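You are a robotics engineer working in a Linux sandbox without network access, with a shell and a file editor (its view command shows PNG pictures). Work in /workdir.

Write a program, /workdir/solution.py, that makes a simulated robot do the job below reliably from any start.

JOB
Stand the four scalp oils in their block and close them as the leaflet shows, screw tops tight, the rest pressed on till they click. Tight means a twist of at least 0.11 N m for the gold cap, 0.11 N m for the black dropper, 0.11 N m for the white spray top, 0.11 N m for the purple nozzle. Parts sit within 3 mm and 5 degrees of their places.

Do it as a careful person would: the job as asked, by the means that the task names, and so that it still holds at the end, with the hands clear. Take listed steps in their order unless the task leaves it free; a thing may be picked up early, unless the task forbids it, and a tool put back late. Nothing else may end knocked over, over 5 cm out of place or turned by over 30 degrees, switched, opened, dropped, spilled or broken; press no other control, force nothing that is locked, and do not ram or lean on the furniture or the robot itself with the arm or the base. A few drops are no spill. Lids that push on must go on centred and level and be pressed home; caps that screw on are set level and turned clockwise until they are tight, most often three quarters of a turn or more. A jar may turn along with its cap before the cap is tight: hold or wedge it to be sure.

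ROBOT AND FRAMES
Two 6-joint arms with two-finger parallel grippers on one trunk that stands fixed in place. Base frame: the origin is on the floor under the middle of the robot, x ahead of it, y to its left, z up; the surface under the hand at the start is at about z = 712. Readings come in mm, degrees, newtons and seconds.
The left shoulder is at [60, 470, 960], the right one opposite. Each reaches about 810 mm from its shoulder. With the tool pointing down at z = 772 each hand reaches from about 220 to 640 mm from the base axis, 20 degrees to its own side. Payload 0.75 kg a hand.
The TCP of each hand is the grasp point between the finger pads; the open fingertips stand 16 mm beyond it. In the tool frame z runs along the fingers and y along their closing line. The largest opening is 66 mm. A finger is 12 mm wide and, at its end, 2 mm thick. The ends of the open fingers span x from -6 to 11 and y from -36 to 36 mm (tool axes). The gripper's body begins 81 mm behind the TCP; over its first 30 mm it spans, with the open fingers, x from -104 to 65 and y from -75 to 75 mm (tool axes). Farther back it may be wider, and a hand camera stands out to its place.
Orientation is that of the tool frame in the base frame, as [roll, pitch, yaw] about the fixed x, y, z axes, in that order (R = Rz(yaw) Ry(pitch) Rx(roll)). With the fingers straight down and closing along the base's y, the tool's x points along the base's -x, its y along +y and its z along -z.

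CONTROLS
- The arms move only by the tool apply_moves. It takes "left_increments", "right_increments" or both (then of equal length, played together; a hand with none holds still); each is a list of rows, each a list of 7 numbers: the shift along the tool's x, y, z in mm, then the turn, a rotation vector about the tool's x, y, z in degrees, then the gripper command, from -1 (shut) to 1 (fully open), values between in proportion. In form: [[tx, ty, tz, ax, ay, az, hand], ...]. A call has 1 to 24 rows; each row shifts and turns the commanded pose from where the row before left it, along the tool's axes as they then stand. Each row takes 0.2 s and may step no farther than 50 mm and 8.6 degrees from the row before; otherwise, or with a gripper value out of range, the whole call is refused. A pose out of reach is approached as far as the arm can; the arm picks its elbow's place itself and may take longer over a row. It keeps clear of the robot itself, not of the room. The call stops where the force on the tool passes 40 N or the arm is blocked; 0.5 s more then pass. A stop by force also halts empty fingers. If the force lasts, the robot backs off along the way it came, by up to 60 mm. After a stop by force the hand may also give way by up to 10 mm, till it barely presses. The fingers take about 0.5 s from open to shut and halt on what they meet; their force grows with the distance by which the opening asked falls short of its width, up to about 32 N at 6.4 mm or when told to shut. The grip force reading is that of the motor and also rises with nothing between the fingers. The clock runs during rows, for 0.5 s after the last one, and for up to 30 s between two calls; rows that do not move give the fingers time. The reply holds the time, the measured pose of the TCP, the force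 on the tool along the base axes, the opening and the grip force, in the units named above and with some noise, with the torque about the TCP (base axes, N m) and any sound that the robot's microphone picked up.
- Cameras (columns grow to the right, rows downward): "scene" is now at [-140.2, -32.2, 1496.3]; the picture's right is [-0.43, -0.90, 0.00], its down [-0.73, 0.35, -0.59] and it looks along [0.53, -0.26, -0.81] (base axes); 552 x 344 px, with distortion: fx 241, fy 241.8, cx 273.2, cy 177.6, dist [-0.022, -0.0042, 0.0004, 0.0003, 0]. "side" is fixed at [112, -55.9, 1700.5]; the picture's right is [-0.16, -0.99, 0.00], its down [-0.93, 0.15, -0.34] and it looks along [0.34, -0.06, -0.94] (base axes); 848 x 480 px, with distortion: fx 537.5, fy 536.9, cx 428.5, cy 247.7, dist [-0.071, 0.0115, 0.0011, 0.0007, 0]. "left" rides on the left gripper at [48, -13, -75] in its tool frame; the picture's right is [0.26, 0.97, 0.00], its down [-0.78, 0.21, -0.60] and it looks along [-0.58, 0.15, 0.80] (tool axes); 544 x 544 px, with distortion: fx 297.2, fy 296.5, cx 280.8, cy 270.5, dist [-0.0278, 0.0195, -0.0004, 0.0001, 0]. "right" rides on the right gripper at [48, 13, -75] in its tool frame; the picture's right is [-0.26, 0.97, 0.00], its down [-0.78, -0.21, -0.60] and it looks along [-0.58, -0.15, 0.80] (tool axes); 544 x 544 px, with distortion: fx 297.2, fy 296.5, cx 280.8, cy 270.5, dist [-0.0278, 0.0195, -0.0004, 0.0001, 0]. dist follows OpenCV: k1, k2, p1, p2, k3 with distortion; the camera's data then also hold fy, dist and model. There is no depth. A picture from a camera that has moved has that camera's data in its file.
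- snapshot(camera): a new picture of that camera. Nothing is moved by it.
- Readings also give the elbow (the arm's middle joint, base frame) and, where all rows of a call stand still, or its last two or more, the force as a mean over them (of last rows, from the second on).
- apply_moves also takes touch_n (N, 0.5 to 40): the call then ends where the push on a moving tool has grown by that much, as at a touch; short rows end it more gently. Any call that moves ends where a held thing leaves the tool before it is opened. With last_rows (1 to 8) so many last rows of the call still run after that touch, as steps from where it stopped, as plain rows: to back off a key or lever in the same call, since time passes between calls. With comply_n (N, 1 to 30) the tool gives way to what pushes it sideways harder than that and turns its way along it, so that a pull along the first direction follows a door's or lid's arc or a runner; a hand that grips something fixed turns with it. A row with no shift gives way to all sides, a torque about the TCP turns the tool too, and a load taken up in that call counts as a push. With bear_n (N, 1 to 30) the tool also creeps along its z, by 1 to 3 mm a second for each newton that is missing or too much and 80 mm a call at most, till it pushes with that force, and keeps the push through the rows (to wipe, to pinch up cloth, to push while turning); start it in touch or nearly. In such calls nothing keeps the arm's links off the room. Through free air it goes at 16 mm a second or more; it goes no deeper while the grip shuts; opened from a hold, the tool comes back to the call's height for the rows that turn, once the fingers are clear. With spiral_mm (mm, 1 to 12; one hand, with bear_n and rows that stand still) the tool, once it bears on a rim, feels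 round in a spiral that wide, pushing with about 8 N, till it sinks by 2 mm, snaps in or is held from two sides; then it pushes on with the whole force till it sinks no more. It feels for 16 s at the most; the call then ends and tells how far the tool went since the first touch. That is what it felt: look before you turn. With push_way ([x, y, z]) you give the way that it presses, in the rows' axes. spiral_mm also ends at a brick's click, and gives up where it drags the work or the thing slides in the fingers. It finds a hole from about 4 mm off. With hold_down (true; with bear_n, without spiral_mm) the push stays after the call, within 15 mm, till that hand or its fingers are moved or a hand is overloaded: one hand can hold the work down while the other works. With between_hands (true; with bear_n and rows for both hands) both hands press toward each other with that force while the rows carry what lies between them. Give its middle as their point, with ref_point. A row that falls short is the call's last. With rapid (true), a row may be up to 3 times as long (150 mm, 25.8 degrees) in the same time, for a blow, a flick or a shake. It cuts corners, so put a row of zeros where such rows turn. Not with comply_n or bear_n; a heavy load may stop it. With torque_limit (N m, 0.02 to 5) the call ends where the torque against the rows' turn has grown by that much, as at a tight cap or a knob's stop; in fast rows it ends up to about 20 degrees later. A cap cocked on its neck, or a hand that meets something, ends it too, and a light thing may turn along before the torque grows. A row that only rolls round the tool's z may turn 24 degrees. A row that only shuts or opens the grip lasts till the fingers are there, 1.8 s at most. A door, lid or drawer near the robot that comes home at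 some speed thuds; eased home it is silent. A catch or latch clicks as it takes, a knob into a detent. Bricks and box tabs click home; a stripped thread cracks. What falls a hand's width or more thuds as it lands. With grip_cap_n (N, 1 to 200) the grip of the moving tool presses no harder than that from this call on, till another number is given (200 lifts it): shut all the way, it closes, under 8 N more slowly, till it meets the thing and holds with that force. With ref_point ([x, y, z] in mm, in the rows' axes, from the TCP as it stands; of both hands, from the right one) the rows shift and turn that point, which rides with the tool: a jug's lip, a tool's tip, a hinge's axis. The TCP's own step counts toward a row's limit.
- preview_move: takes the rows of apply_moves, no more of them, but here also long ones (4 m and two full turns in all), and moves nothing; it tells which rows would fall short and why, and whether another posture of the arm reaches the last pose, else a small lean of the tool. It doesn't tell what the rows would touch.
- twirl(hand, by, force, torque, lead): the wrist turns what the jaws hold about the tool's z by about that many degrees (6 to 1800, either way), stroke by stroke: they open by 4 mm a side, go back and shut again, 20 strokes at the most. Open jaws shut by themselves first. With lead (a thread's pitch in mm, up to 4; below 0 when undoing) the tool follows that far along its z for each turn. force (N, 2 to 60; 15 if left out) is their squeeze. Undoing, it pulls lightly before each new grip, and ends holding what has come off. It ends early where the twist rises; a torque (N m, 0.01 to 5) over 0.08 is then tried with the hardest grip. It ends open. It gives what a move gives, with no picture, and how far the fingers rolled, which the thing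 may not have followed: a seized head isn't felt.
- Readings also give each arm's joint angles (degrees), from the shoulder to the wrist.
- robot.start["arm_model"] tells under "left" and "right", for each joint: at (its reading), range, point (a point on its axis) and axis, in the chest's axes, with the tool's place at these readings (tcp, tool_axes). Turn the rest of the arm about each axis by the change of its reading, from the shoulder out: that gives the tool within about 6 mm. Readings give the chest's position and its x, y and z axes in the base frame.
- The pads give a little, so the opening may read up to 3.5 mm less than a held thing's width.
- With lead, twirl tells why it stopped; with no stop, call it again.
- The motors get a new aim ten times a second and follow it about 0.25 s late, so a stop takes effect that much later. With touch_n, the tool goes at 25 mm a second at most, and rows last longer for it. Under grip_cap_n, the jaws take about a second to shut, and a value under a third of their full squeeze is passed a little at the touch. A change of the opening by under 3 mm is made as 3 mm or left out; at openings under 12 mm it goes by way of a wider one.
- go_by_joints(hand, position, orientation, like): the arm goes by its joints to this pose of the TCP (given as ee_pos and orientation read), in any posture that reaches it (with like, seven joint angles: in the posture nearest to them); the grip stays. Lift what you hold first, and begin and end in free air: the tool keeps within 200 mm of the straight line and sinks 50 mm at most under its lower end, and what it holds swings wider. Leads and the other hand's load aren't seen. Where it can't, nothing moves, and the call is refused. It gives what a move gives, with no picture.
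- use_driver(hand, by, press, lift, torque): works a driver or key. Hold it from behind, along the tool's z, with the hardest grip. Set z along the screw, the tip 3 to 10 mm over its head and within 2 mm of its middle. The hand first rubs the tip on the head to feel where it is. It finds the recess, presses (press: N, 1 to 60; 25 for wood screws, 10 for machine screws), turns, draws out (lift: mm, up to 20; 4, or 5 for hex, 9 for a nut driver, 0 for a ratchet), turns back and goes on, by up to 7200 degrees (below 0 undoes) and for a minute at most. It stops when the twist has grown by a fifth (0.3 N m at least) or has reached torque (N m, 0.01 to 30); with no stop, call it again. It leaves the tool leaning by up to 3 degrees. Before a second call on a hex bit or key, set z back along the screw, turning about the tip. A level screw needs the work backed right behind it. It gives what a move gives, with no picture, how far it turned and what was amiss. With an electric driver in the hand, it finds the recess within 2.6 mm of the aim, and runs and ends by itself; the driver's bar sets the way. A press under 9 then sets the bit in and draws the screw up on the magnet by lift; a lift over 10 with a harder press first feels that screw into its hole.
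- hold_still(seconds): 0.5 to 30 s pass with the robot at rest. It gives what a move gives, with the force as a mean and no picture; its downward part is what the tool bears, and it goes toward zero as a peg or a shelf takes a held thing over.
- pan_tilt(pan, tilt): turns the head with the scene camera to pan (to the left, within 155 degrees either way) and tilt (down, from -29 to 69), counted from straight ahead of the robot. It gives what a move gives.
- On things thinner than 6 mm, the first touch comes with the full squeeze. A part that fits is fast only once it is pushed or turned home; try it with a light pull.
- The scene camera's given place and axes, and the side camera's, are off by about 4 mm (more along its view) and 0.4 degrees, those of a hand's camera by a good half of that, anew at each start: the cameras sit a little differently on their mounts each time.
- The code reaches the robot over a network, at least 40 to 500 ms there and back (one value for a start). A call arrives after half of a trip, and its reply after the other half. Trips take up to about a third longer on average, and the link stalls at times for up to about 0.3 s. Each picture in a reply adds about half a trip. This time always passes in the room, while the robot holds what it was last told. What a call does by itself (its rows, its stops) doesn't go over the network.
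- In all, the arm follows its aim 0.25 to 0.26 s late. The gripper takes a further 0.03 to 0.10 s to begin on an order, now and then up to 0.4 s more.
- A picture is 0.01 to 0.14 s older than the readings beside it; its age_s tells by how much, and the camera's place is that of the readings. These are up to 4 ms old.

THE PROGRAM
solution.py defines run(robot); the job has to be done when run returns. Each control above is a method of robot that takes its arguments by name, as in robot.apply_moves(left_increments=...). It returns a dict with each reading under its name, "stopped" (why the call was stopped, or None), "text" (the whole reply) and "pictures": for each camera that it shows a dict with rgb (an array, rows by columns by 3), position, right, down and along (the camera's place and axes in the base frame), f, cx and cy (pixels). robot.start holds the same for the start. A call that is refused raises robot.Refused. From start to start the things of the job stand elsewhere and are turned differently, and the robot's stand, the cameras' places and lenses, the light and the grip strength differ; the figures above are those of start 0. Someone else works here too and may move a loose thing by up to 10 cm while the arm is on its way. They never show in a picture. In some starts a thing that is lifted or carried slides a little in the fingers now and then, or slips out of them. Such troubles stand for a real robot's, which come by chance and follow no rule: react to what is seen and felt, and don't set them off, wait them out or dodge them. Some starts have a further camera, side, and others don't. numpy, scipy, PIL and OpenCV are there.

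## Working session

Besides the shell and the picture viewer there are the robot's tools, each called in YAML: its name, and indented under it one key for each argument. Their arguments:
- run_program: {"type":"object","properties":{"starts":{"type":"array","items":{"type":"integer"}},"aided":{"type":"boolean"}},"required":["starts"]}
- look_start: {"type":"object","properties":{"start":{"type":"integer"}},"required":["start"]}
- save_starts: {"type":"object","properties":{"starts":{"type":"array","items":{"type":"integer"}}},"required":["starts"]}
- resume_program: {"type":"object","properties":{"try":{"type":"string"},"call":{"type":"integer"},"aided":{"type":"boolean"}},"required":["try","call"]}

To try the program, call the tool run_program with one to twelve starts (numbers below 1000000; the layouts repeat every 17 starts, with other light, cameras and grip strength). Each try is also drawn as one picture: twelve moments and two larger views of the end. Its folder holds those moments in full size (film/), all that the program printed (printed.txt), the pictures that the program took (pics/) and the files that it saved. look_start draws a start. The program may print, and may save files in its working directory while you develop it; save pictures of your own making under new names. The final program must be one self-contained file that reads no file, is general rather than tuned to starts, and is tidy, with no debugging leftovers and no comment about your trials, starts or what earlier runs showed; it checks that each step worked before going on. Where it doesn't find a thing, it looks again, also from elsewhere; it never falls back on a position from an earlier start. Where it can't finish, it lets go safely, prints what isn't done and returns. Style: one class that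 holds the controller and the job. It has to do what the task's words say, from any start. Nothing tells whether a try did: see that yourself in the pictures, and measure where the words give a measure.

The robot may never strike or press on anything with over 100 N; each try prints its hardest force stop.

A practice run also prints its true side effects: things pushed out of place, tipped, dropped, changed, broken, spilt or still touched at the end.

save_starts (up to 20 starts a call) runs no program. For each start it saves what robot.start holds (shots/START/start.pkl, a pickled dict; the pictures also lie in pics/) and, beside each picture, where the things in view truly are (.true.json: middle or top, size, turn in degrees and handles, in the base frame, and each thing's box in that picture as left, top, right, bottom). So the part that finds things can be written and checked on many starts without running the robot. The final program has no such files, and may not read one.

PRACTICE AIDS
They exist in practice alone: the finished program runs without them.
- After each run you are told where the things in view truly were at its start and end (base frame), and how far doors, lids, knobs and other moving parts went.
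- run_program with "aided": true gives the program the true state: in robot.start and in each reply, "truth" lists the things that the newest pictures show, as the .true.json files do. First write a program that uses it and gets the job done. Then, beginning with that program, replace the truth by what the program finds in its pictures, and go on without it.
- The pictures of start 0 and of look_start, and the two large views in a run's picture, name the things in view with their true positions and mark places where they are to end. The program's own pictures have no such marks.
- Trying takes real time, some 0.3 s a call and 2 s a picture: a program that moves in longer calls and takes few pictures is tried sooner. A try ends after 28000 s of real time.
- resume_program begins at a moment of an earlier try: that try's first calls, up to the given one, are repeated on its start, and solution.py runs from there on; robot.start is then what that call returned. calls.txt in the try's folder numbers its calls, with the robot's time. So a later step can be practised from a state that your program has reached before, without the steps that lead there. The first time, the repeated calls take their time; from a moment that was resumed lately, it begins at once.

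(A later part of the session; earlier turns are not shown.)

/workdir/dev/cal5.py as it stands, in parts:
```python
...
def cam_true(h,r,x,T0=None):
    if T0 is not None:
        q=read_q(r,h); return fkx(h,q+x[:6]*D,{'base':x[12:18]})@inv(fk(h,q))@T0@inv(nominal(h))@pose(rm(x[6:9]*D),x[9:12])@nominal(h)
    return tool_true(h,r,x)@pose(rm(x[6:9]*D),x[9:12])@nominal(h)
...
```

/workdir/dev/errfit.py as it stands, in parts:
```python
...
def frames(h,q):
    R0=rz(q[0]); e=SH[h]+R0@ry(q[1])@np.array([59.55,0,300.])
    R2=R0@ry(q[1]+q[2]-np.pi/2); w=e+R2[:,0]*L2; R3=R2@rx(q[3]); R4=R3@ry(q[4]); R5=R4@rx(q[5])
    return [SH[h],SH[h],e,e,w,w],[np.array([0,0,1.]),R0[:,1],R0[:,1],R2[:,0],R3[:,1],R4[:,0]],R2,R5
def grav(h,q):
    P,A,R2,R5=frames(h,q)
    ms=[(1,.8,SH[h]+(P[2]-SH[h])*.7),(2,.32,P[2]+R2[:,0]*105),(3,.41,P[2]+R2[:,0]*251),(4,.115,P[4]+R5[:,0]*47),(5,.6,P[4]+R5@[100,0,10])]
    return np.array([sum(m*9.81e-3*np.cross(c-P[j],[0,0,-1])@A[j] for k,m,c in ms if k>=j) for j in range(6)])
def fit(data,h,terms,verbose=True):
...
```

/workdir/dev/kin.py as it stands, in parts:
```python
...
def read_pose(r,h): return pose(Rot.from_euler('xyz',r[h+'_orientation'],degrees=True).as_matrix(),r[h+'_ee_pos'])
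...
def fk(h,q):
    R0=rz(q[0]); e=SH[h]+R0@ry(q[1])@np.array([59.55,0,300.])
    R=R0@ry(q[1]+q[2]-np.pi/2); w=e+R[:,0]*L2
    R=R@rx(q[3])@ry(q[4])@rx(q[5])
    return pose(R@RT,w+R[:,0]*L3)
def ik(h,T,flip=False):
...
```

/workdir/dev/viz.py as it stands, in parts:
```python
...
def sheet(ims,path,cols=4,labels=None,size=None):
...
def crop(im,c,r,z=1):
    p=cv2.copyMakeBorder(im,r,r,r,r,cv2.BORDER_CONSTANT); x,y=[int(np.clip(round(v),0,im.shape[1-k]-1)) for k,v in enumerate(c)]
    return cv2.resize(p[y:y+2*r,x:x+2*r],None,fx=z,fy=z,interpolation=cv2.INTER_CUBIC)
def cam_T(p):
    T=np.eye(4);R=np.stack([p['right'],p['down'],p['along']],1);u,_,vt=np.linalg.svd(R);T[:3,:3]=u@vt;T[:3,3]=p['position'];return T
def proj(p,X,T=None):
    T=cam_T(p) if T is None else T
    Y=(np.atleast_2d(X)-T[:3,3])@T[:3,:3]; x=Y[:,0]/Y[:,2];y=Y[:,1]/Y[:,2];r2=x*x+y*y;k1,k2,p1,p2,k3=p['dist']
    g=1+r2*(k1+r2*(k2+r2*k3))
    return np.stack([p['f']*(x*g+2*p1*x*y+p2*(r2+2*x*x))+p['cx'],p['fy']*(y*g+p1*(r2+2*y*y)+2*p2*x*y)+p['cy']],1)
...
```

View /workdir/tmp/a.png

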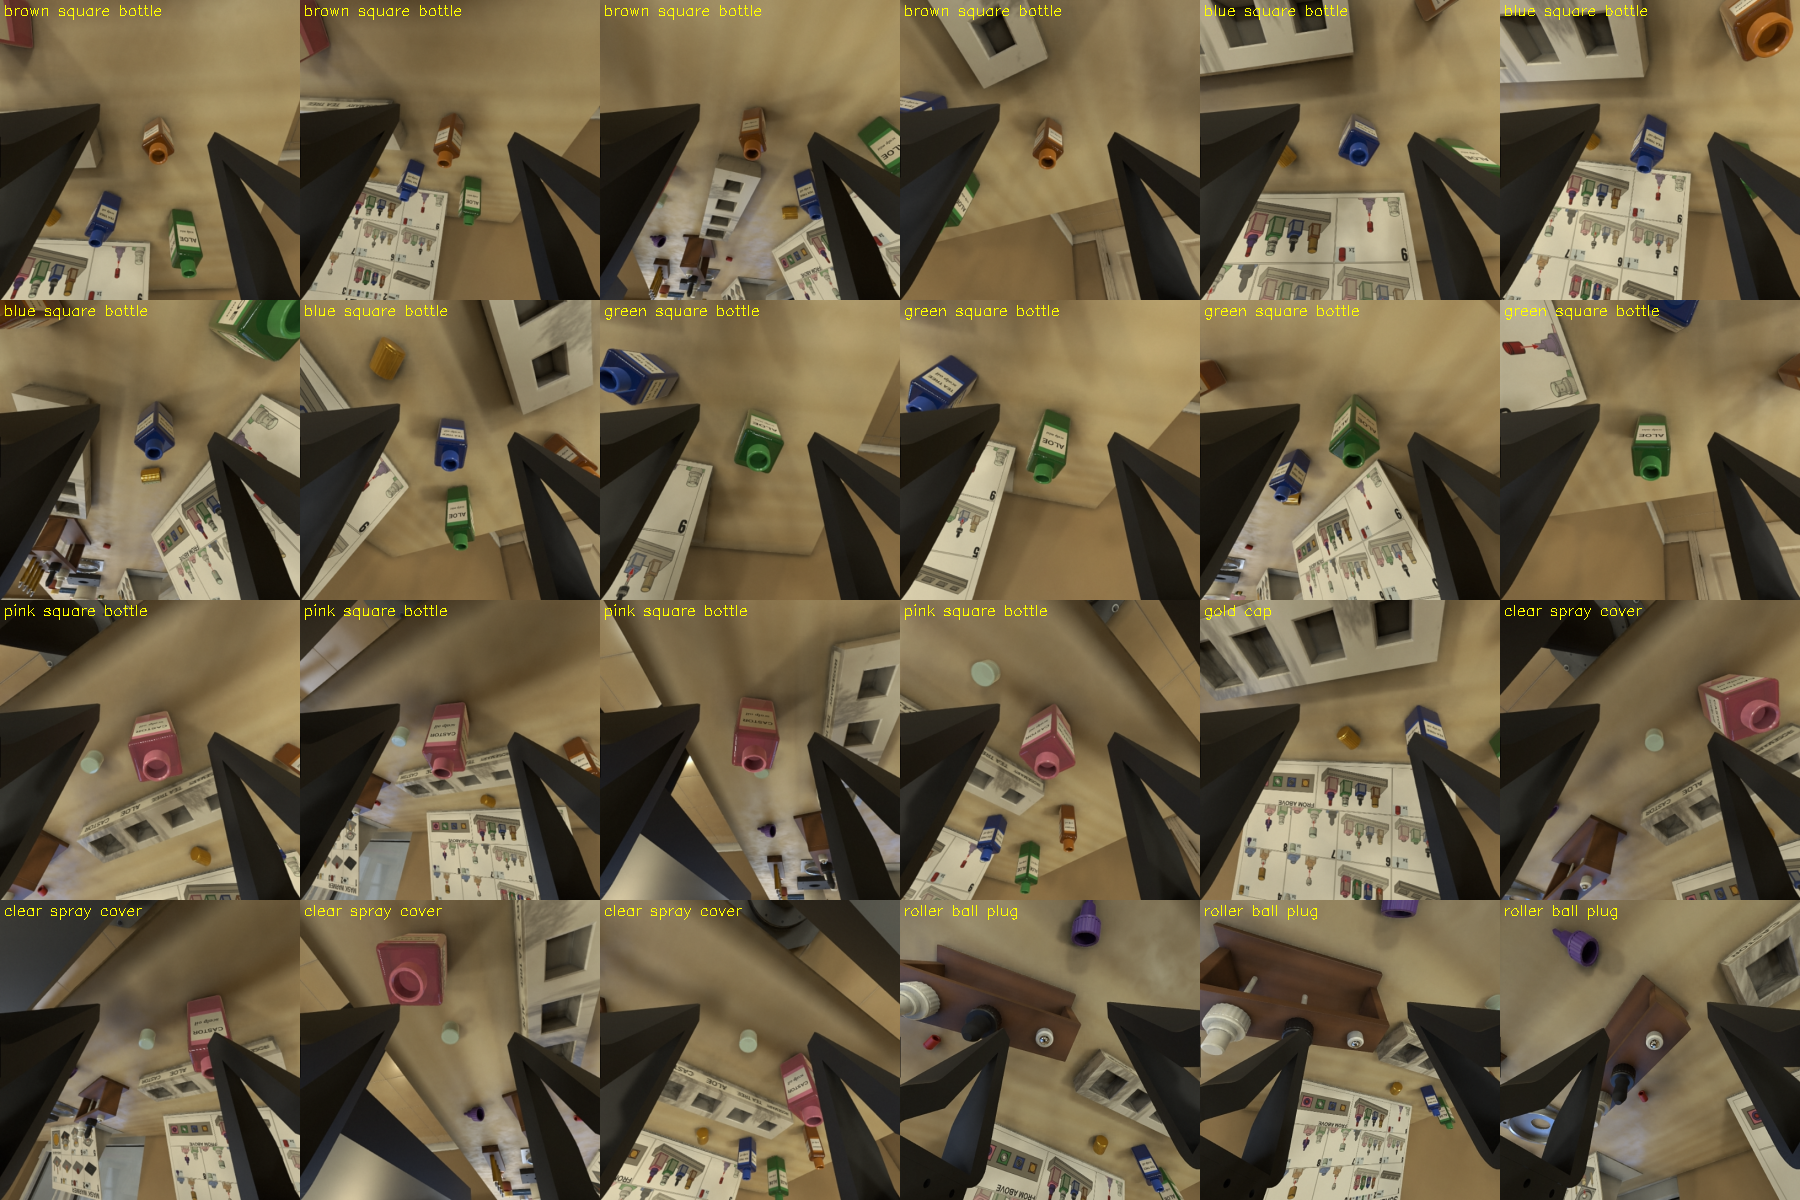

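```bash
cd /workdir; python3 - <<'E'
import sys; sys.path.insert(0,'dev')
from cal5 import *
L=pickle.load(open('runs/005_start5/log.pkl','rb')); C=pickle.load(open('tmp/cal5.pkl','rb'))
import json,glob
tr={}
for l in L:
    for t in l['truth'] or []: tr[t['name']]=t
ims=[];lab=[]
for l in L[36:41]+L[56:]:
    T=cam_true(l['cam'],l['read'],C[l['cam']],cam_T(l['pic'])); c=np.array(tr[l['tag']]['centre'],float)
    if l['tag'] in('black dropper','white spray top'): c[2]=812
    ims.append(crop(l['pic']['rgb'],proj(l['pic'],c,T)[0],50,3)); lab.append(l['tag'])
sheet(ims,'tmp/a.png',5,labels=lab)
for n,t in tr.items(): print(n,t['centre'],t['yaw'],t['tilt'])
E
```

```text
brown square bottle [444.0, 304.0, 752.0] 31.0 0
blue square bottle [570.0, 216.0, 752.0] 146.0 0
green square bottle [618.0, 338.0, 760.0] -14.0 0
pink square bottle [317.0, 157.0, 762.0] -107.0 0
roller ball plug [409.0, -142.0, 795.0] 13.0 0
gold cap [590.0, 107.0, 724.0] -65.0 89
black dropper [422.0, -196.0, 787.0] 13.0 0
white spray top [435.0, -249.0, 776.0] 13.0 0
clear spray cover [313.0, 62.0, 724.0] 140.0 0
purple nozzle [290.0, -161.0, 723.0] -65.0 110
red tip cap [530.0, -261.0, 719.0] 71.0 89
marble bottle block [446.0, 90.0, 729.0] -90.0 0
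brass leg [296.0, -450.0, 765.0] 0.0 0
leaflet [762.0, 61.0, 845.0] -96.0 0
leg block [296.0, -475.0, 722.0] -90.0 0
dropper stand [422.0, -196.0, 752.0] -77.0 0
warming plate [456.0, -495.0, 721.0] -90.0 0
```

View /workdir/tmp/a.png

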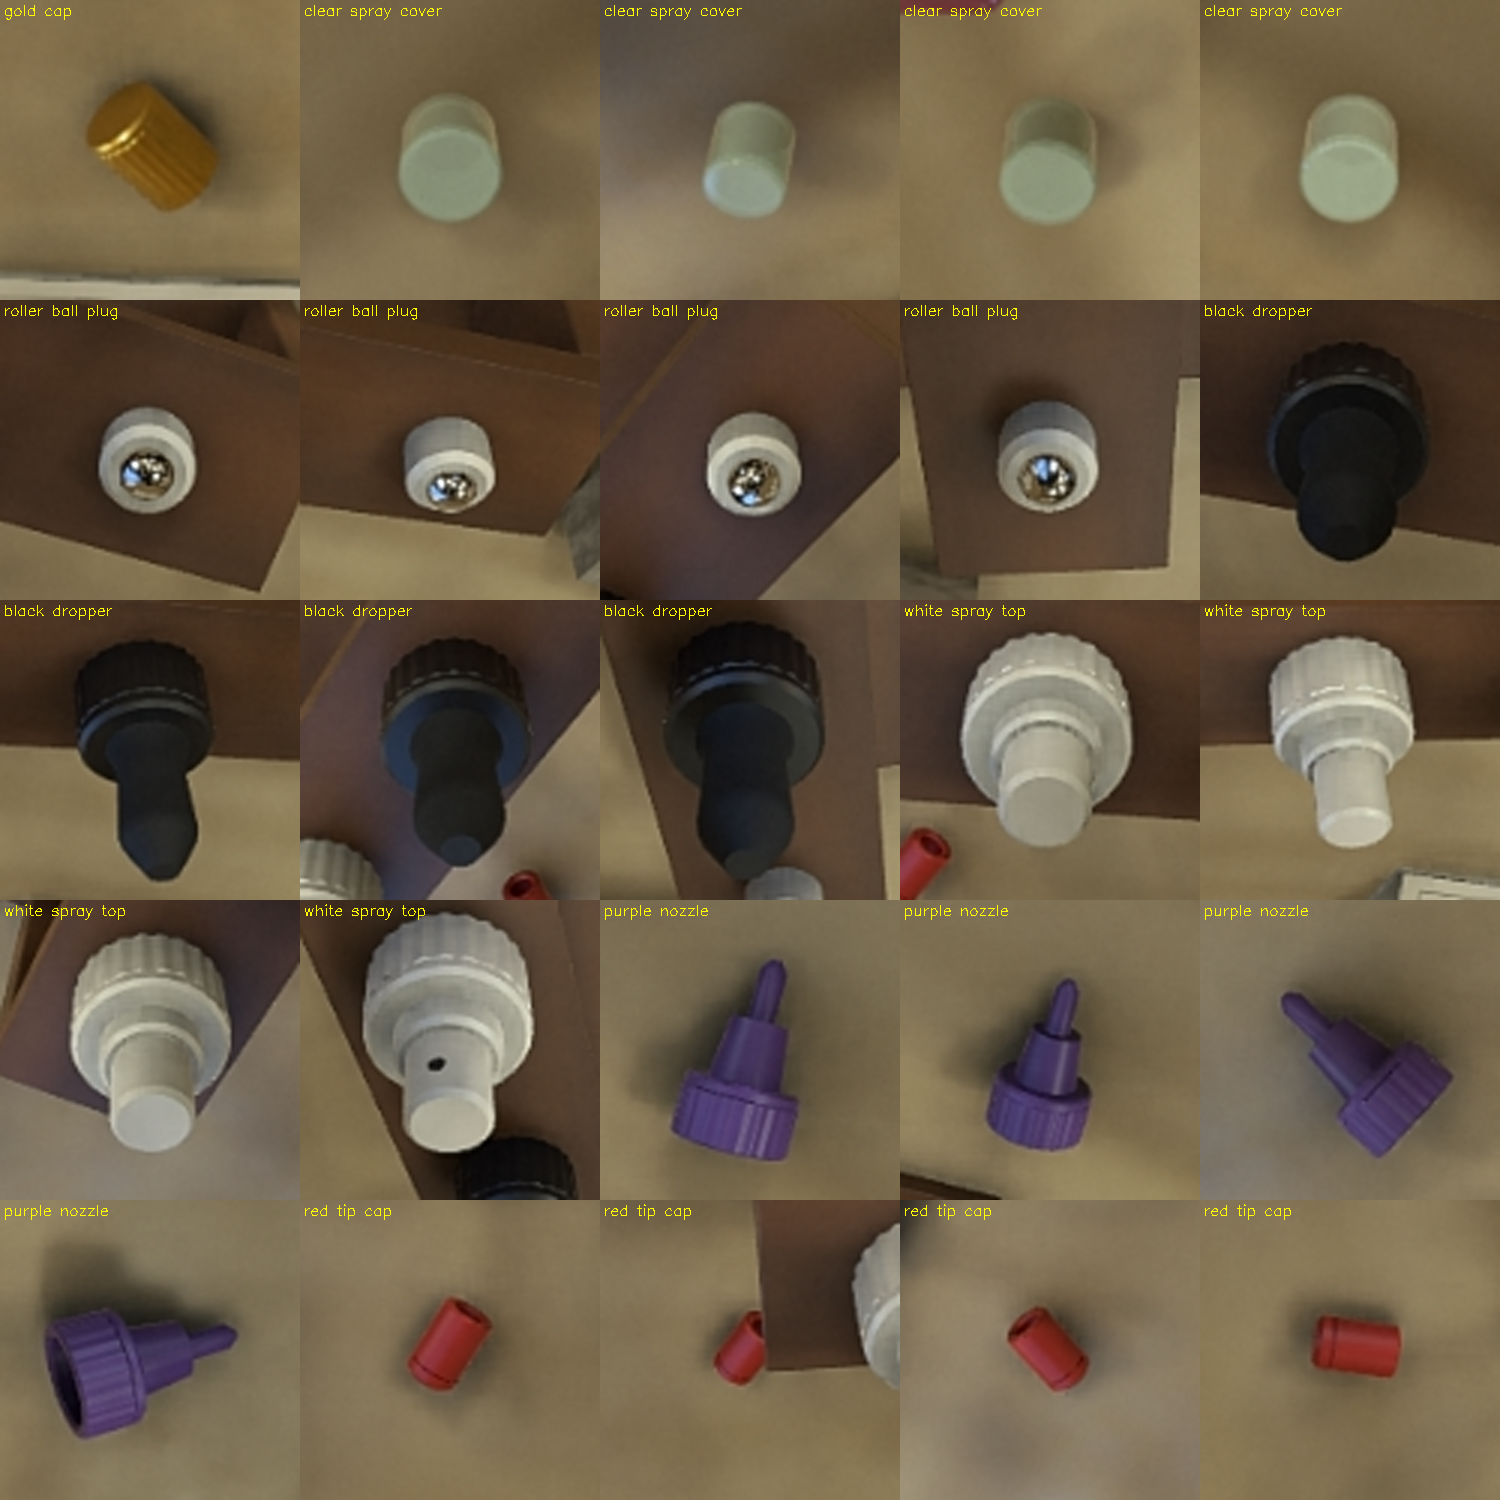

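```bash
cd /workdir; cat solution.py | head -60; python3 - <<'E'
import sys; sys.path.insert(0,'dev')
from errfit import *
def jac(h,q):
    P,A,_,_=frames(h,q); p=fk(h,q)[:3,3]
    return np.array([np.r_[np.cross(a,p-o)/1000,a] for o,a in zip(P,A)]).T
L=pickle.load(open('runs/005_start5/log.pkl','rb'))
X=[];Y=[];GG=[]
for l in L:
    h=l['cam']; r=l['read']; qm=ik(h,read_pose(r,h)); qc=ik(h,l['cmd'][h])
    if qm is None or qc is None: continue
    f=r.get(h+'_mean force',r[h+'_ft_force']); tau=jac(h,qm).T@np.r_[r[h+'_ft_force'],r[h+'_torque']]
    X.append((qm-qc)/D);Y.append(tau);GG.append(grav(h,qm))
X=np.array(X);Y=np.array(Y);GG=np.array(GG)
for j in range(6):
    A=np.c_[Y[:,j],GG[:,j],np.ones(len(X))]; c=np.linalg.lstsq(A,X[:,j],rcond=None)[0]; print(j,c,'res',(A@c-X[:,j]).std(),'tau sd',Y[:,j].std(),np.abs(Y[:,j]).max(),'x sd',X[:,j].std())
print(L[3]['read']['text'])
p=L[3]['pic']; print({k:v for k,v in p.items() if k!='rgb'})
E
```

```text
import sys,pickle; sys.path.insert(0,'/workdir/dev')
from kin import *
def lookat(h,P,dist,az,lean,roll): return view(h,P,dist,az,lean,roll,up=0)
def run(robot):
    b=Bot(robot)
    b.joints('left',ik('left',tool([300,400,1000],az=0)))
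    b.joints('right',ik('right',tool([300,-400,1000],az=0)))
    P=np.array([380,60,930.])
    X=lookat('right',P+[0,0,60],290,59,44,0); print(X[:3,3],ik('right',X)/D)
    b.joints('right',ik('right',X))
    for roll in (-30,15,60,105,150):
        T=tool(P,az=-52+0,lean=0,roll=roll); 
        for g in (1,-1):
            b.joints('left',ik('left',T),grip=g,still=4); b.snap('right','grip')
            if roll==-30: b.snap('left','own')
    for roll in (0,90):
        T=tool(P+[0,0,40],az=-90,lean=70,roll=roll)
        b.joints('left',ik('left',T),grip=1,still=4); b.snap('right','grip')
    b.joints('right',ik('right',tool([300,-400,1000],az=0)))
    T=tool([380,250,900],az=-30)
    b.joints('left',ik('left',T))
    for g in (1,.6,.2,-.2,-.6,-1):
        b.line('left',T,grip=g,still=4); b.snap('left','open'); print(g,b.last['left_finger_gap'],b.last['left_grip_force'])
    for h in SH:
      for p,lean,roll in [([300,100,950],0,150),([280,200,960],-15,120),([330,330,950],-30,0)]:
        s=1 if h=='left' else -1; p=np.array(p)*[1,s,1]
        b.joints(h,ik(h,tool(p,heading(h,p),lean,roll*s)),grip=1,still=1); b.snap(h,'plat')
      b.joints(h,ik(h,tool([300,400*s,1000],az=0)))
    b.snap('scene','scene'); b.snap('side','side')
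    pickle.dump(b.log,open('log.pkl','wb'))
0 [-0.01  0.    0.04] res 0.40527710055191807 tau sd 0.2765877111350038 0.8255599999999995 x sd 0.405288960608519
1 [ 0.28 -0.12  1.4 ] res 1.4305701932985448 tau sd 0.4396439217816627 1.3812284256516 x sd 1.4441420250524688
2 [ 0.12  1.44 -5.21] res 1.7750159708281452 tau sd 1.5140094408625828 2.6274009005555343 x sd 1.84676053997433
3 [-0.66 -0.49 -0.21] res 0.5499513484452174 tau sd 0.0918022043146923 0.2644131479590811 x sd 0.5550451654185078
4 [-0.31 -2.84  0.91] res 1.4112559759369487 tau sd 1.0081343733130406 2.12751985351747 x sd 1.4620405014393794
5 [3.58 8.53 0.13] res 0.6852656977202389 tau sd 0.031150884065451252 0.07649116549449582 x sd 0.6997725043854708
time_s: 17.0
left_ee_pos: [374.3, 239.4, 892.8]
left_orientation: [152.3, 21.9, 74.4]
left_ft_force: [3.7, -2.2, -1.4]
left_mean force: [3.56, -2.16, -1.05]
left_torque: [0.07, 0.04, -0.05]
left_finger_gap: 66.0
left_grip_force: 0.2
left_joint angles: [30.4, 0.1, 0.0, 132.5, 39.3, 18.4, -104.1]
left_elbow: [112.1, 439.9, 1260.1]
right_ee_pos: [299.8, -399.0, 999.6]
right_orientation: [179.3, -0.1, -160.0]
right_ft_force: [2.5, 0.7, 0.0]
right_mean force: [2.54, 0.68, 0.41]
right_torque: [-0.03, 0.08, 0.02]
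right_finger_gap: 66.0
right_grip_force: 0.0
right_joint angles: [16.0, -19.2, 0.0, 121.5, 0.7, 78.0, -4.2]
right_elbow: [19.0, -481.8, 1263.1]
left joints allow a turn about the tool's z of: [70.0, -280.0]
chest position: [0.0, 0.1, 960.1]
chest axes: [[1.0, 0.0, 0.0], [0.0, 1.0, 0.0], [0.0, 0.0, 1.0]]
head pan, tilt: [-12.1, 50.9]
{'position': array([348.1, 316.3, 931.2]), 'right': array([0.93, 0.16, 0.32]), 'down': array([-0.22, -0.44,  0.87]), 'along': array([ 0.28, -0.88, -0.38]), 'f': 297.2, 'cx': 280.8, 'cy': 270.5, 'fy': 296.5, 'dist': array([-0.03,  0.02, -0.  ,  0.  ,  0.  ]), 'model': 'radial', 'age_s': 0.04}
```

```bash
mkdir -p /workdir/src; cd /workdir; cat > src/a_geometry.py <<'E'
"""Stands four scalp oils in their block and closes them as the leaflet shows.

Lengths are in mm and angles in radians; a pose is a 4 x 4 matrix in the base frame.
"""
import itertools
from types import SimpleNamespace as Record

import cv2
import numpy as np
from scipy.optimize import least_squares
from scipy.spatial.transform import Rotation

DEG = np.pi / 180
UP = np.array([0.0, 0.0, 1.0])
TABLE = 712.0


# ---------------------------------------------------------------- geometry

def unit(v):
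    return v / np.maximum(np.linalg.norm(v, axis=-1, keepdims=True), 1e-9)


def norm(v):
    return np.linalg.norm(v, axis=-1)


def vector(*parts):
    return np.stack(np.broadcast_arrays(*parts), -1).astype(float)


def shift(x, y=None, z=None):
    """Translations, from vectors or from their three parts."""
    p = np.asarray(x, float) if y is None else vector(x, y, z)
    pose = np.tile(np.eye(4), p.shape[:-1] + (1, 1))
    pose[..., :3, 3] = p
    return pose


def turn(axis, angle):
    """Rotations about the axis 'x', 'y' or 'z'."""
    i, j = {'x': (1, 2), 'y': (2, 0), 'z': (0, 1)}[axis]
    pose = np.tile(np.eye(4), np.shape(angle) + (1, 1))
    pose[..., i, i] = pose[..., j, j] = np.cos(angle)
    pose[..., j, i] = np.sin(angle)
    pose[..., i, j] = -np.sin(angle)
    return pose


def pose_of(step):
    """The pose for a shift followed by a rotation vector, six numbers in all."""
    pose = shift(step[:3])
    pose[:3, :3] = cv2.Rodrigues(np.array(step[3:], float))[0]
    return pose


def step_of(pose):
    return np.r_[pose[:3, 3], Rotation.from_matrix(pose[:3, :3]).as_rotvec()]


def inverse(pose):
    return np.linalg.inv(pose)


def apply(pose, points):
    return points @ np.swapaxes(pose[..., :3, :3], -1, -2) + pose[..., None, :3, 3]


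def angle_between(a, b):
    return np.arccos(np.clip((unit(a) * unit(b)).sum(-1), -1, 1))


def wrap(angle, period=2 * np.pi):
    return (angle + period / 2) % period - period / 2


def grid(*axes):
    """All combinations of the given values, one flat array for each axis."""
    return [a.ravel() for a in np.meshgrid(*axes, indexing='ij')]


def between(start, end, count):
    """Poses on the straight way from start (left out) to end."""
    spin = step_of(inverse(start) @ end) * [0, 0, 0, 1, 1, 1]
    return np.array([shift((end - start)[:3, 3] * k) @ start @ pose_of(spin * k)
                     for k in np.arange(1, count + 1) / count])


def tool_pose(point, heading, lean=0.0, roll=0.0):
    """Fingers down, their tips swung out along the heading by lean, the hand camera at the back."""
    return shift(point) @ turn('z', heading) @ turn('y', np.pi - lean) @ turn('z', roll)


# ---------------------------------------------------------------- the arms

HANDS = ('left', 'right')
SIDE = {'left': 1, 'right': -1}
SHOULDER = {hand: np.array([60, 470 * SIDE[hand], 960.0]) for hand in HANDS}
JOINT_SIGN = {'left': np.array([-1, 1, 1, -1, 1, -1]), 'right': np.ones(6)}
UPPER_ARM, ELBOW_OFFSET, FOREARM, HAND_LENGTH = 305.85, 11.227 * DEG, 300.0, 199.75
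JOINT_LOW = np.array([-150, -100, 24, -165, 12, -172]) * DEG
JOINT_HIGH = np.array([150, 66, 168, 165, 123, 172]) * DEG
CAMERA_MOUNT = {hand: shift(47.7, -12.6 * SIDE[hand], -75.3) @ turn('z', (90 - 14.83 * SIDE[hand]) * DEG)
                @ turn('x', -36.65 * DEG) for hand in HANDS}

# How far an arm may differ from its readings: joint zeros, the arm's foot, the camera's seat.
ERROR_SPREAD = np.r_[[4 * DEG] * 6, [6] * 3, [1 * DEG] * 3, [4] * 3, [0.25 * DEG] * 3]


def joint_frames(q):
    """The frames of the six joints and of the tool, seen from the shoulder."""
    links = (turn('z', q[..., 0]),
             turn('y', q[..., 1] + ELBOW_OFFSET),
             shift(0, 0, UPPER_ARM) @ turn('y', q[..., 2] - ELBOW_OFFSET - np.pi / 2),
             turn('x', q[..., 3]),
             shift(FOREARM, 0, 0) @ turn('y', q[..., 4]),
             turn('x', q[..., 5]),
             shift(HAND_LENGTH, 0, 0) @ turn('y', np.pi / 2))
    return list(itertools.accumulate(links, np.matmul))


def arm_foot(hand, error):
    return shift(SHOULDER[hand]) @ pose_of(error[6:12])


def tool_at(hand, q, error=np.zeros(18)):
    return arm_foot(hand, error) @ joint_frames(q + error[:6])[-1]


def joints_for(hand, pose, error=np.zeros(18)):
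    """The joint readings that put the tool at the pose; the elbow is straight where it is too far."""
    pose = inverse(arm_foot(hand, error)) @ pose
    x, y, z = np.moveaxis(pose[..., :3, 3] - pose[..., :3, 2] * HAND_LENGTH, -1, 0)
    waist = np.arctan2(y, x)
    cosine = (x * x + y * y + z * z - UPPER_ARM ** 2 - FOREARM ** 2) / (2 * UPPER_ARM * FOREARM)
    bend = np.arccos(np.clip(cosine, -1, 1))
    pitch = np.arctan2(np.hypot(x, y), z) - np.arctan2(FOREARM * np.sin(bend), UPPER_ARM + FOREARM * np.cos(bend))
    m = turn('y', np.pi / 2 - pitch - bend) @ turn('z', -waist) @ pose @ turn('y', -np.pi / 2)
    return vector(waist, pitch - ELBOW_OFFSET, bend + ELBOW_OFFSET, np.arctan2(m[..., 1, 0], -m[..., 2, 0]),
                  np.arccos(np.clip(m[..., 0, 0], -1, 1)), np.arctan2(m[..., 0, 1], m[..., 0, 2])) - error[:6]


def joint_room(q):
    """How far the joints are from the nearest limit; below zero they are beyond it."""
    return np.minimum(q - JOINT_LOW, JOINT_HIGH - q).min(-1)


def jacobian(q):
    """The tool's shift and turn for each joint's turn, a column for each joint."""
    frames = joint_frames(q)
    axes = np.array([frame[:3, k] for frame, k in zip(frames, (2, 1, 1, 0, 1, 0))])
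    arms = np.array([(frames[-1] - frame)[:3, 3] for frame in frames[:6]])
    return np.c_[np.cross(axes, arms), axes].T


def gravity_torques(q):
    frames = joint_frames(q)
    weights = ((1, 7.8, (0, 0, 214)), (2, 3.1, (105, 0, 0)), (3, 4.0, (251, 0, 0)),
               (4, 1.1, (47, 0, 0)), (5, 5.9, (100, 0, 10)))
    torques = np.zeros(6)
    for link, weight, centre in weights:
        centre = apply(frames[link], np.array([centre]))[0]
        for j, k in enumerate((2, 1, 1, 0, 1, 0)[:link + 1]):
            torques[j] += np.cross(centre - frames[j][:3, 3], -UP) @ frames[j][:3, k] * weight / 1000
    return torques


def heading_to(hand, point):
    away = np.asarray(point) - SHOULDER[hand]
    return np.arctan2(away[..., 1], away[..., 0])
E
cat > src/c_block.py <<'E'


# ---------------------------------------------------------------- pictures

def project(picture, points, camera=None):
    local = apply(inverse(picture.camera if camera is None else camera), points)
    return local[..., :2] / np.maximum(local[..., 2:], 1.0) * picture.focus + picture.centre


def rays(picture, pixels):
    flat = (np.asarray(pixels) - picture.centre) / picture.focus
    return unit(vector(flat[..., 0], flat[..., 1], 1) @ picture.camera[:3, :3].T)


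def on_level(picture, pixels, z):
    """Where the pixels' rays meet the level z."""
    eye, ray = picture.camera[:3, 3], rays(picture, pixels)
    return eye + ray * (z - eye[2]) / np.minimum(ray[..., 2:], -1e-3)


def sample(image, pixels):
    """The image's values at a row or a table of pixel places; zero outside."""
    places = np.asarray(pixels, np.float32).reshape(len(pixels), -1, 2)
    values = cv2.remap(image, places[..., 0], places[..., 1], cv2.INTER_LINEAR)
    return values.reshape(np.shape(pixels)[:-1] + image.shape[2:])


def fill_hull(mask, pixels, value):
    hull = cv2.convexHull(np.clip(pixels, -5000, 5000).astype(np.float32))
    cv2.fillConvexPoly(mask, np.round(hull * 16).astype(np.int32), value, shift=4)


def edge_normals(picture, camera, points, tangents, outward):
    """The pixels of edge points and the unit normals there, turned to the outward side."""
    pixels = project(picture, points, camera)
    along = unit(project(picture, points + tangents * 0.2, camera) - pixels)
    normals = vector(-along[:, 1], along[:, 0])
    sides = ((project(picture, points + outward * 0.2, camera) - pixels) * normals).sum(1)
    return pixels, normals * np.sign(sides)[:, None]


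def cross_lines(image, pixels, normals, reach):
    """The image along each normal, in half pixels, and the offsets of those samples."""
    offsets = np.arange(-reach, reach + 0.1, 0.5)
    lines = pixels[:, None] + normals[:, None] * offsets[:, None]
    aside = vector(-normals[:, 1], normals[:, 0])[:, None]
    return sum(sample(image, lines + aside * k) for k in (-1.5, 0, 1.5)) / 3, offsets


def strongest(score, offsets):
    """Each line's peak, the nearer one preferred: its offset to a fraction of a pixel and its height."""
    k = np.clip((score * np.exp(-0.5 * (offsets / offsets[-1]) ** 2)).argmax(1), 1, len(offsets) - 2)
    before, peak, after = (score[np.arange(len(k)), k + d] for d in (-1, 0, 1))
    return offsets[k] + 0.5 * np.clip(0.5 * (before - after) / np.minimum(before - 2 * peak + after, -1e-6), -1, 1), peak


def find_edges(picture, camera, model, reach, seen=None):
    """Matches a model's edge points to the picture. Edges marked dark are darker on their outward side."""
    pixels, normals = edge_normals(picture, camera, model.points, model.tangents, model.outward)
    values, offsets = cross_lines(picture.lab, pixels, normals, reach + 1)
    slope = values[:, 2:] - values[:, :-2]
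    offset, height = strongest(np.where(model.dark[:, None], -slope[..., 0], norm(slope * [1, 2, 2])), offsets[1:-1])
    good = (height > 1) & (sample(picture.clear if seen is None else seen, pixels) > 0.99)
    return Record(points=model.points[good], pixels=(pixels + normals * offset[:, None])[good], normals=normals[good])


def misses(picture, camera, edges):
    """How far the matched edge points lie from their edges, in pixels."""
    return ((project(picture, edges.points, camera) - edges.pixels) * edges.normals).sum(1)


def solve(residuals, start, scales, spread=None, softness=0.5, rounds=6):
    """Gauss-Newton steps that discount outliers; spread ties the unknowns to zero."""
    x, scales = np.array(start, float), np.asarray(scales, float)
    pull = np.full(len(x), 1e-3) / scales if spread is None else 1 / np.asarray(spread, float)
    for _ in range(rounds):
        r = residuals(x)
        slopes = np.array([(residuals(x + d) - r) * 1e3 for d in np.diag(scales * 1e-3)]).T
        weights = 1 / np.sqrt(softness ** 2 + r ** 2)
        x += scales * np.linalg.lstsq(np.r_[slopes * weights[:, None], np.diag(pull * scales)],
                                      -np.r_[r * weights, pull * x], rcond=None)[0]
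    return x


def edge_model(lines):
    """Edge points from lines given as (start, end, outward direction, dark, number of points)."""
    rows = [(np.add(a, np.subtract(b, a) * (k + 0.5) / count), unit(np.subtract(b, a)), outward, dark)
            for a, b, outward, dark, count in lines for k in range(count)]
    points, tangents, outward, dark = map(np.array, zip(*rows))
    return Record(points=points, tangents=tangents, outward=outward, dark=dark)


def finger_edges(gap):
    """The fingertips' outline as the hand's own camera sees it, in the tool frame."""
    lines = []
    for s in (-1, 1):
        y = s * gap / 2
        lines += [((-1.8, y, 14), (-5.6, y, -4), (1, 0, 0), True, 10),
                  ((8.85, y + s * 2.0, 14), (14.4, y + s * 14.05, -14), (-1, 0, 0), True, 12),
                  ((-0.5, y, 16), (7.5, y, 16), (0, s, -0.2), True, 8)]
    return edge_model(lines)


def finger_corners(gap, side):
    """The corners of one finger, in the tool frame."""
    levels = ((16, -1.4, 8.4, 1.5), (0, -6, 12, 8), (-14, -11, 16, 14), (-55, -28, 31, 27))
    return np.array([(x, side * (gap / 2 + y), z) for z, back, front, thick in levels
                     for x in (back, front) for y in (0, thick)])


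# ---------------------------------------------------------------- the block

BLOCK_SIZE = np.array([72.0, 264.0, 34.0])
POCKETS = {'brown': (96, 28.4), 'blue': (34, 35.5), 'green': (-30, 39.5), 'pink': (-96, 43.5)}


def block_edges():
    """The rim of the block's top and its pockets, from the middle of the top."""
    rectangles = [(0, BLOCK_SIZE[:2] / 2, False)] + [(y, (width / 2, width / 2), True) for y, width in POCKETS.values()]
    lines = []
    for y, half, pocket in rectangles:
        for out in np.array([(1, 0, 0), (0, 1, 0), (-1, 0, 0), (0, -1, 0)]):
            middle, along = [0, y, 0] + out * [*half, 0], np.cross(UP, out) * [half[0] - 2, half[1] - 2, 0]
            lines.append((middle - along, middle + along, -out if pocket else out, pocket,
                          8 if pocket else int(norm(along) / 3)))
    return edge_model(lines)


BLOCK_EDGES = block_edges()


def match_block(picture, near, reach, yaws, scale=2.0):
    """Searches a view from above for the block's pockets; gives the score and the block's pose."""
    half = int(reach / scale) + 75
    y, x = np.mgrid[-half:half + 1, -half:half + 1] * scale
    level = TABLE + BLOCK_SIZE[2]
    pixels = project(picture, vector(near[0] + x, near[1] + y, level))
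    light = cv2.GaussianBlur(np.log(sample(picture.lab[..., 0], pixels) + 5), (0, 0), 1.0)
    slope = vector(cv2.Sobel(light, -1, 1, 0), cv2.Sobel(light, -1, 0, 1))
    slope *= cv2.erode(sample(picture.clear, pixels), np.ones((7, 7)))[..., None] / (norm(slope)[..., None] + 0.25)
    slope = cv2.GaussianBlur(slope.astype(np.float32), (0, 0), 1.0)
    points, outward = BLOCK_EDGES.points[BLOCK_EDGES.dark], BLOCK_EDGES.outward[BLOCK_EDGES.dark]
    best = (-1.0, None)
    for yaw, size in itertools.product(yaws, (0.93, 0.965, 1.0, 1.035, 1.07)):
        spots = np.round(apply(turn('z', yaw), points)[:, :2] * size / scale).astype(int) + 75
        span = 2 * (half - 75) + 1
        score = -sum(slope[v:v + span, u:u + span] @ n for (u, v), n in
                     zip(spots, apply(turn('z', yaw), outward)[:, :2].astype(np.float32))) / len(spots)
        v, u = np.unravel_index(score.argmax(), score.shape)
        if score[v, u] > best[0]:
            spot = np.add(near[:2], (np.array([u, v]) - half + 75) * scale)
            best = (score[v, u], shift(*spot, level) @ turn('z', yaw) @ np.diag([size, size, 1, 1]))
    return best


def fit_block(picture, guess):
    """The block's edges in the picture, from a rough pose; None where they don't fit."""
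    points = BLOCK_EDGES.points
    wanted = project(picture, apply(guess, points))
    start = inverse(shift(guess[:3, 3]) @ turn('z', np.arctan2(guess[1, 0], guess[0, 0]))) @ picture.camera
    scales = [1, 1, 1, DEG, DEG, DEG]
    x = solve(lambda x: (project(picture, points, pose_of(x) @ start) - wanted).ravel(), np.zeros(6), scales)
    for reach in (7, 5, 4, 3, 2):
        edges = find_edges(picture, pose_of(x) @ start, BLOCK_EDGES, reach)
        if len(edges.points) < 90:
            return None
        x = solve(lambda x: misses(picture, pose_of(x) @ start, edges), x, scales,
                  [50, 50, 50, 6 * DEG, 6 * DEG, 6 * DEG], reach / 4, 3)
    edges.error = np.median(np.abs(misses(picture, pose_of(x) @ start, edges)))
    edges.camera = pose_of(x) @ start
    return edges if edges.error < 0.45 else None


def read_pose(reply, hand):
    pose = shift(reply[hand + '_ee_pos'])
    pose[:3, :3] = Rotation.from_euler('xyz', reply[hand + '_orientation'], degrees=True).as_matrix()
    return pose


def read_joints(reply, hand):
    """The joint readings, sharpened by the finer reading of the tool's pose."""
    q = np.array(reply[hand + '_joint angles'])[[0, 1, 3, 4, 5, 6]] * JOINT_SIGN[hand] * DEG
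    seen, model = read_pose(reply, hand), tool_at(hand, q)
    off = np.r_[(seen - model)[:3, 3], step_of(seen @ inverse(model))[3:]]
    weights = np.array([10, 10, 10, 2000, 2000, 2000])
    return q + np.linalg.lstsq(np.r_[jacobian(q) * weights[:, None], np.eye(6) * 1000],
                               np.r_[off * weights, np.zeros(6)], rcond=None)[0]


def true_camera(picture, error):
    """Where the camera really was, given the arm's errors."""
    hand, q = picture.hand, picture.joints
    tool = tool_at(hand, q, error) @ picture.rest
    return tool @ pose_of(error[12:]) @ CAMERA_MOUNT[hand]


def make_picture(raw, reply, hand, error):
    """A hand camera's picture without distortion, with its pose and the part that the fingers leave clear."""
    matrix = np.array([[raw['f'], 0, raw['cx']], [0, raw['fy'], raw['cy']], [0, 0, 1]])
    maps = cv2.initUndistortRectifyMap(matrix, np.array(raw['dist']), None, matrix, raw['rgb'].shape[1::-1], cv2.CV_32F)
    rgb = cv2.remap(raw['rgb'], *maps, cv2.INTER_CUBIC, borderMode=cv2.BORDER_REPLICATE)
    told = shift(raw['position'])
    told[:3, :3] = Rotation.from_matrix(np.stack([raw['right'], raw['down'], raw['along']], 1)).as_matrix()
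    q = read_joints(reply, hand)
    picture = Record(hand=hand, joints=q, rest=inverse(tool_at(hand, q)) @ told @ inverse(CAMERA_MOUNT[hand]),
                     gap=reply[hand + '_finger_gap'], focus=np.diag(matrix)[:2], centre=matrix[:2, 2], rgb=rgb,
                     lab=cv2.GaussianBlur(cv2.cvtColor(rgb / np.float32(255), cv2.COLOR_RGB2Lab), (0, 0), 0.7))
    picture.camera = true_camera(picture, error)
    clear = np.zeros(rgb.shape[:2], np.uint8)
    clear[3:-3, 3:-3] = 1
    for side in (-1, 1):
        fill_hull(clear, project(picture, finger_corners(picture.gap, side), pose_of(error[12:]) @ CAMERA_MOUNT[hand]), 0)
    picture.clear = cv2.erode(clear, np.ones((7, 7))).astype(np.float32)
    return picture
E
cat > dev/build.py <<'E'
import glob,sys
def build():
    s=''.join(open(f).read() for f in sorted(glob.glob('/workdir/src/*.py')))
    open('/workdir/dev/sol.py','w').write(s); return s
if __name__=='__main__': build()
E
python3 dev/build.py; cat > tmp/t1.py <<'E'
import sys,time; sys.path.insert(0,'dev')
from sol import *
import pickle,kin,viz
np.set_printoptions(precision=2,suppress=True,linewidth=200)
q=np.array([.3,.2,1.2,.4,1,.5]); print(abs(kin.fk('left',q)-tool_at('left',q)).max(), joints_for('left',tool_at('left',q))-q, abs(kin.tool([1,2,3],20,30,40)-tool_pose([1,2,3],20*DEG,30*DEG,40*DEG)).max())
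import errfit; print(errfit.grav('left',q),gravity_torques(q))
L=[l for l in pickle.load(open('runs/005_start5/log.pkl','rb')) if l['tag']=='block']; C=pickle.load(open('tmp/cal5.pkl','rb'))
ims=[]
for l in L:
    c=C[l['cam']]; e=np.zeros(18); e[12:15]=c[9:12]; e[15:]=c[6:9]*DEG
    p=make_picture(l['pic'],l['read'],l['cam'],e); t=time.time()
    s,g=match_block(p,[446,90],70,np.arange(-12,13,2)*DEG); t1=time.time(); E=fit_block(p,g)
    print(l['cam'],'%.2f'%s,g[:2,3],None if E is None else (len(E.points),round(E.error,2)),'%.2f %.2f'%(t1-t,time.time()-t1),step_of(p.rest)/[1,1,1,DEG,DEG,DEG])
    im=(p.rgb*(.6+.4*p.clear[...,None])+(1-p.clear[...,None])*[0,0,70]).astype(np.uint8)
    if E:
        for u in E.pixels.round().astype(int): cv2.circle(im,tuple(map(int,u)),1,(0,255,0),-1)
    ims.append(im)
viz.sheet(ims[::4],'tmp/a.png',3,size=400)
E
python3 tmp/t1.py
```

```text
0.0024655944126834584 [ 0. -0. -0. -0. -0.  0.] 0.0
[ 0.    6.18  3.86 -0.17  0.44  0.04] [ 0.    6.15  3.85 -0.17  0.44  0.04]
left 0.60 [450.  96.] (170, np.float64(0.13)) 0.10 0.02 [-0.45 -0.28  0.41  0.05 -0.04  0.01]
left 0.79 [428. 102.] (236, np.float64(0.3)) 0.09 0.02 [-0.07  0.29 -0.01 -0.05 -0.02  0.02]
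left 0.72 [444.  94.] (214, np.float64(0.28)) 0.11 0.02 [-0.27  0.39  0.47 -0.06 -0.02 -0.02]
left 0.72 [426.  98.] (236, np.float64(0.33)) 0.07 0.01 [ 0.28  0.2   0.36 -0.03  0.02  0.01]
left 0.79 [438. 100.] (236, np.float64(0.3)) 0.08 0.02 [ 0.33  0.54  0.23 -0.04  0.05  0.03]
left 0.78 [454.  96.] (231, np.float64(0.14)) 0.08 0.01 [ 0.03  0.4   0.3  -0.    0.03 -0.02]
left 0.80 [448. 100.] (232, np.float64(0.16)) 0.07 0.01 [ 0.24  0.65  0.27 -0.03  0.03 -0.01]
left 0.72 [450. 100.] (200, np.float64(0.19)) 0.10 0.02 [ 0.53  0.09  0.39 -0.01  0.09 -0.02]
left 0.54 [446.  98.] (168, np.float64(0.14)) 0.08 0.01 [-0.04  0.41  0.27 -0.   -0.   -0.02]
left 0.69 [440.  94.] (203, np.float64(0.27)) 0.08 0.02 [ 0.53  0.29  0.34 -0.01  0.02  0.03]
left 0.69 [440.  90.] (203, np.float64(0.27)) 0.07 0.01 [ 0.84  0.03  0.32 -0.02  0.04 -0.02]
left 0.82 [450. 106.] (226, np.float64(0.18)) 0.09 0.01 [ 0.5  -0.05  0.25 -0.01  0.05  0.01]
left 0.77 [432. 106.] (236, np.float64(0.26)) 0.12 0.02 [ 0.59  0.03  0.23  0.01  0.05 -0.01]
left 0.70 [450.  96.] (209, np.float64(0.22)) 0.15 0.02 [-0.37  0.45  0.43  0.   -0.01 -0.02]
left 0.79 [444.  98.] (235, np.float64(0.2)) 0.14 0.03 [-0.51  0.07  0.11  0.   -0.08 -0.01]
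left 0.72 [424. 110.] (235, np.float64(0.26)) 0.11 0.02 [ 0.39  0.49 -0.08 -0.02  0.   -0.01]
left 0.77 [442.  88.] (236, np.float64(0.38)) 0.08 0.02 [ 0.5   0.33  0.49 -0.04  0.05 -0.01]
left 0.65 [432. 100.] (198, np.float64(0.27)) 0.11 0.03 [ 0.13  0.55  0.45 -0.07  0.01  0.02]
left 0.76 [438.  98.] (218, np.float64(0.2)) 0.12 0.02 [ 0.78 -0.09  0.51 -0.03  0.05  0.06]
left 0.78 [454.  88.] (236, np.float64(0.23)) 0.12 0.02 [-0.52 -0.06  0.23  0.02 -0.04 -0.01]
right 0.78 [438.  76.] (236, np.float64(0.3)) 0.11 0.02 [-0.1   0.58 -0.26 -0.04 -0.04  0.05]
right 0.80 [466.  88.] (236, np.float64(0.18)) 0.11 0.02 [-0.46  0.02 -0.24  0.06  0.03  0.02]
right 0.79 [444.  76.] (235, np.float64(0.15)) 0.11 0.02 [-0.3  -0.14 -0.04  0.02  0.    0.03]
right 0.56 [454.  90.] (187, np.float64(0.25)) 0.11 0.02 [-0.36  0.41 -0.03 -0.02 -0.07  0.02]
right 0.77 [460.  68.] (236, np.float64(0.19)) 0.11 0.02 [-0.34 -0.35  0.05  0.03  0.06  0.01]
right 0.55 [456.  80.] (186, np.float64(0.25)) 0.09 0.02 [ 0.16  0.12 -0.1  -0.01 -0.03  0.  ]
right 0.79 [464.  70.] (236, np.float64(0.18)) 0.11 0.02 [-0.27 -0.24  0.    0.02  0.03 -0.01]
right 0.70 [456.  74.] (211, np.float64(0.18)) 0.11 0.02 [ 0.29  0.4  -0.08  0.07  0.01 -0.03]
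right 0.54 [462.  84.] (186, np.float64(0.28)) 0.11 0.02 [ 0.02  0.25 -0.16 -0.04 -0.07  0.02]
right 0.78 [438.  80.] (236, np.float64(0.29)) 0.10 0.02 [ 0.19  0.53 -0.37 -0.03 -0.07 -0.08]
right 0.41 [464.  70.] (154, np.float64(0.15)) 0.11 0.02 [ 0.65  0.36 -0.01  0.01 -0.    0.02]
right 0.78 [444.  72.] (231, np.float64(0.13)) 0.11 0.02 [ 0.47  0.5  -0.09 -0.05 -0.03 -0.05]
right 0.35 [456.  88.] (116, np.float64(0.22)) 0.11 0.02 [ 0.12 -0.03 -0.33 -0.07  0.05  0.01]
right 0.50 [460.  80.] (169, np.float64(0.23)) 0.11 0.01 [ 0.05  0.32 -0.79 -0.04 -0.06  0.06]
right 0.70 [448.  78.] (212, np.float64(0.21)) 0.06 0.01 [-0.09  0.44 -0.25  0.02 -0.04 -0.03]
```

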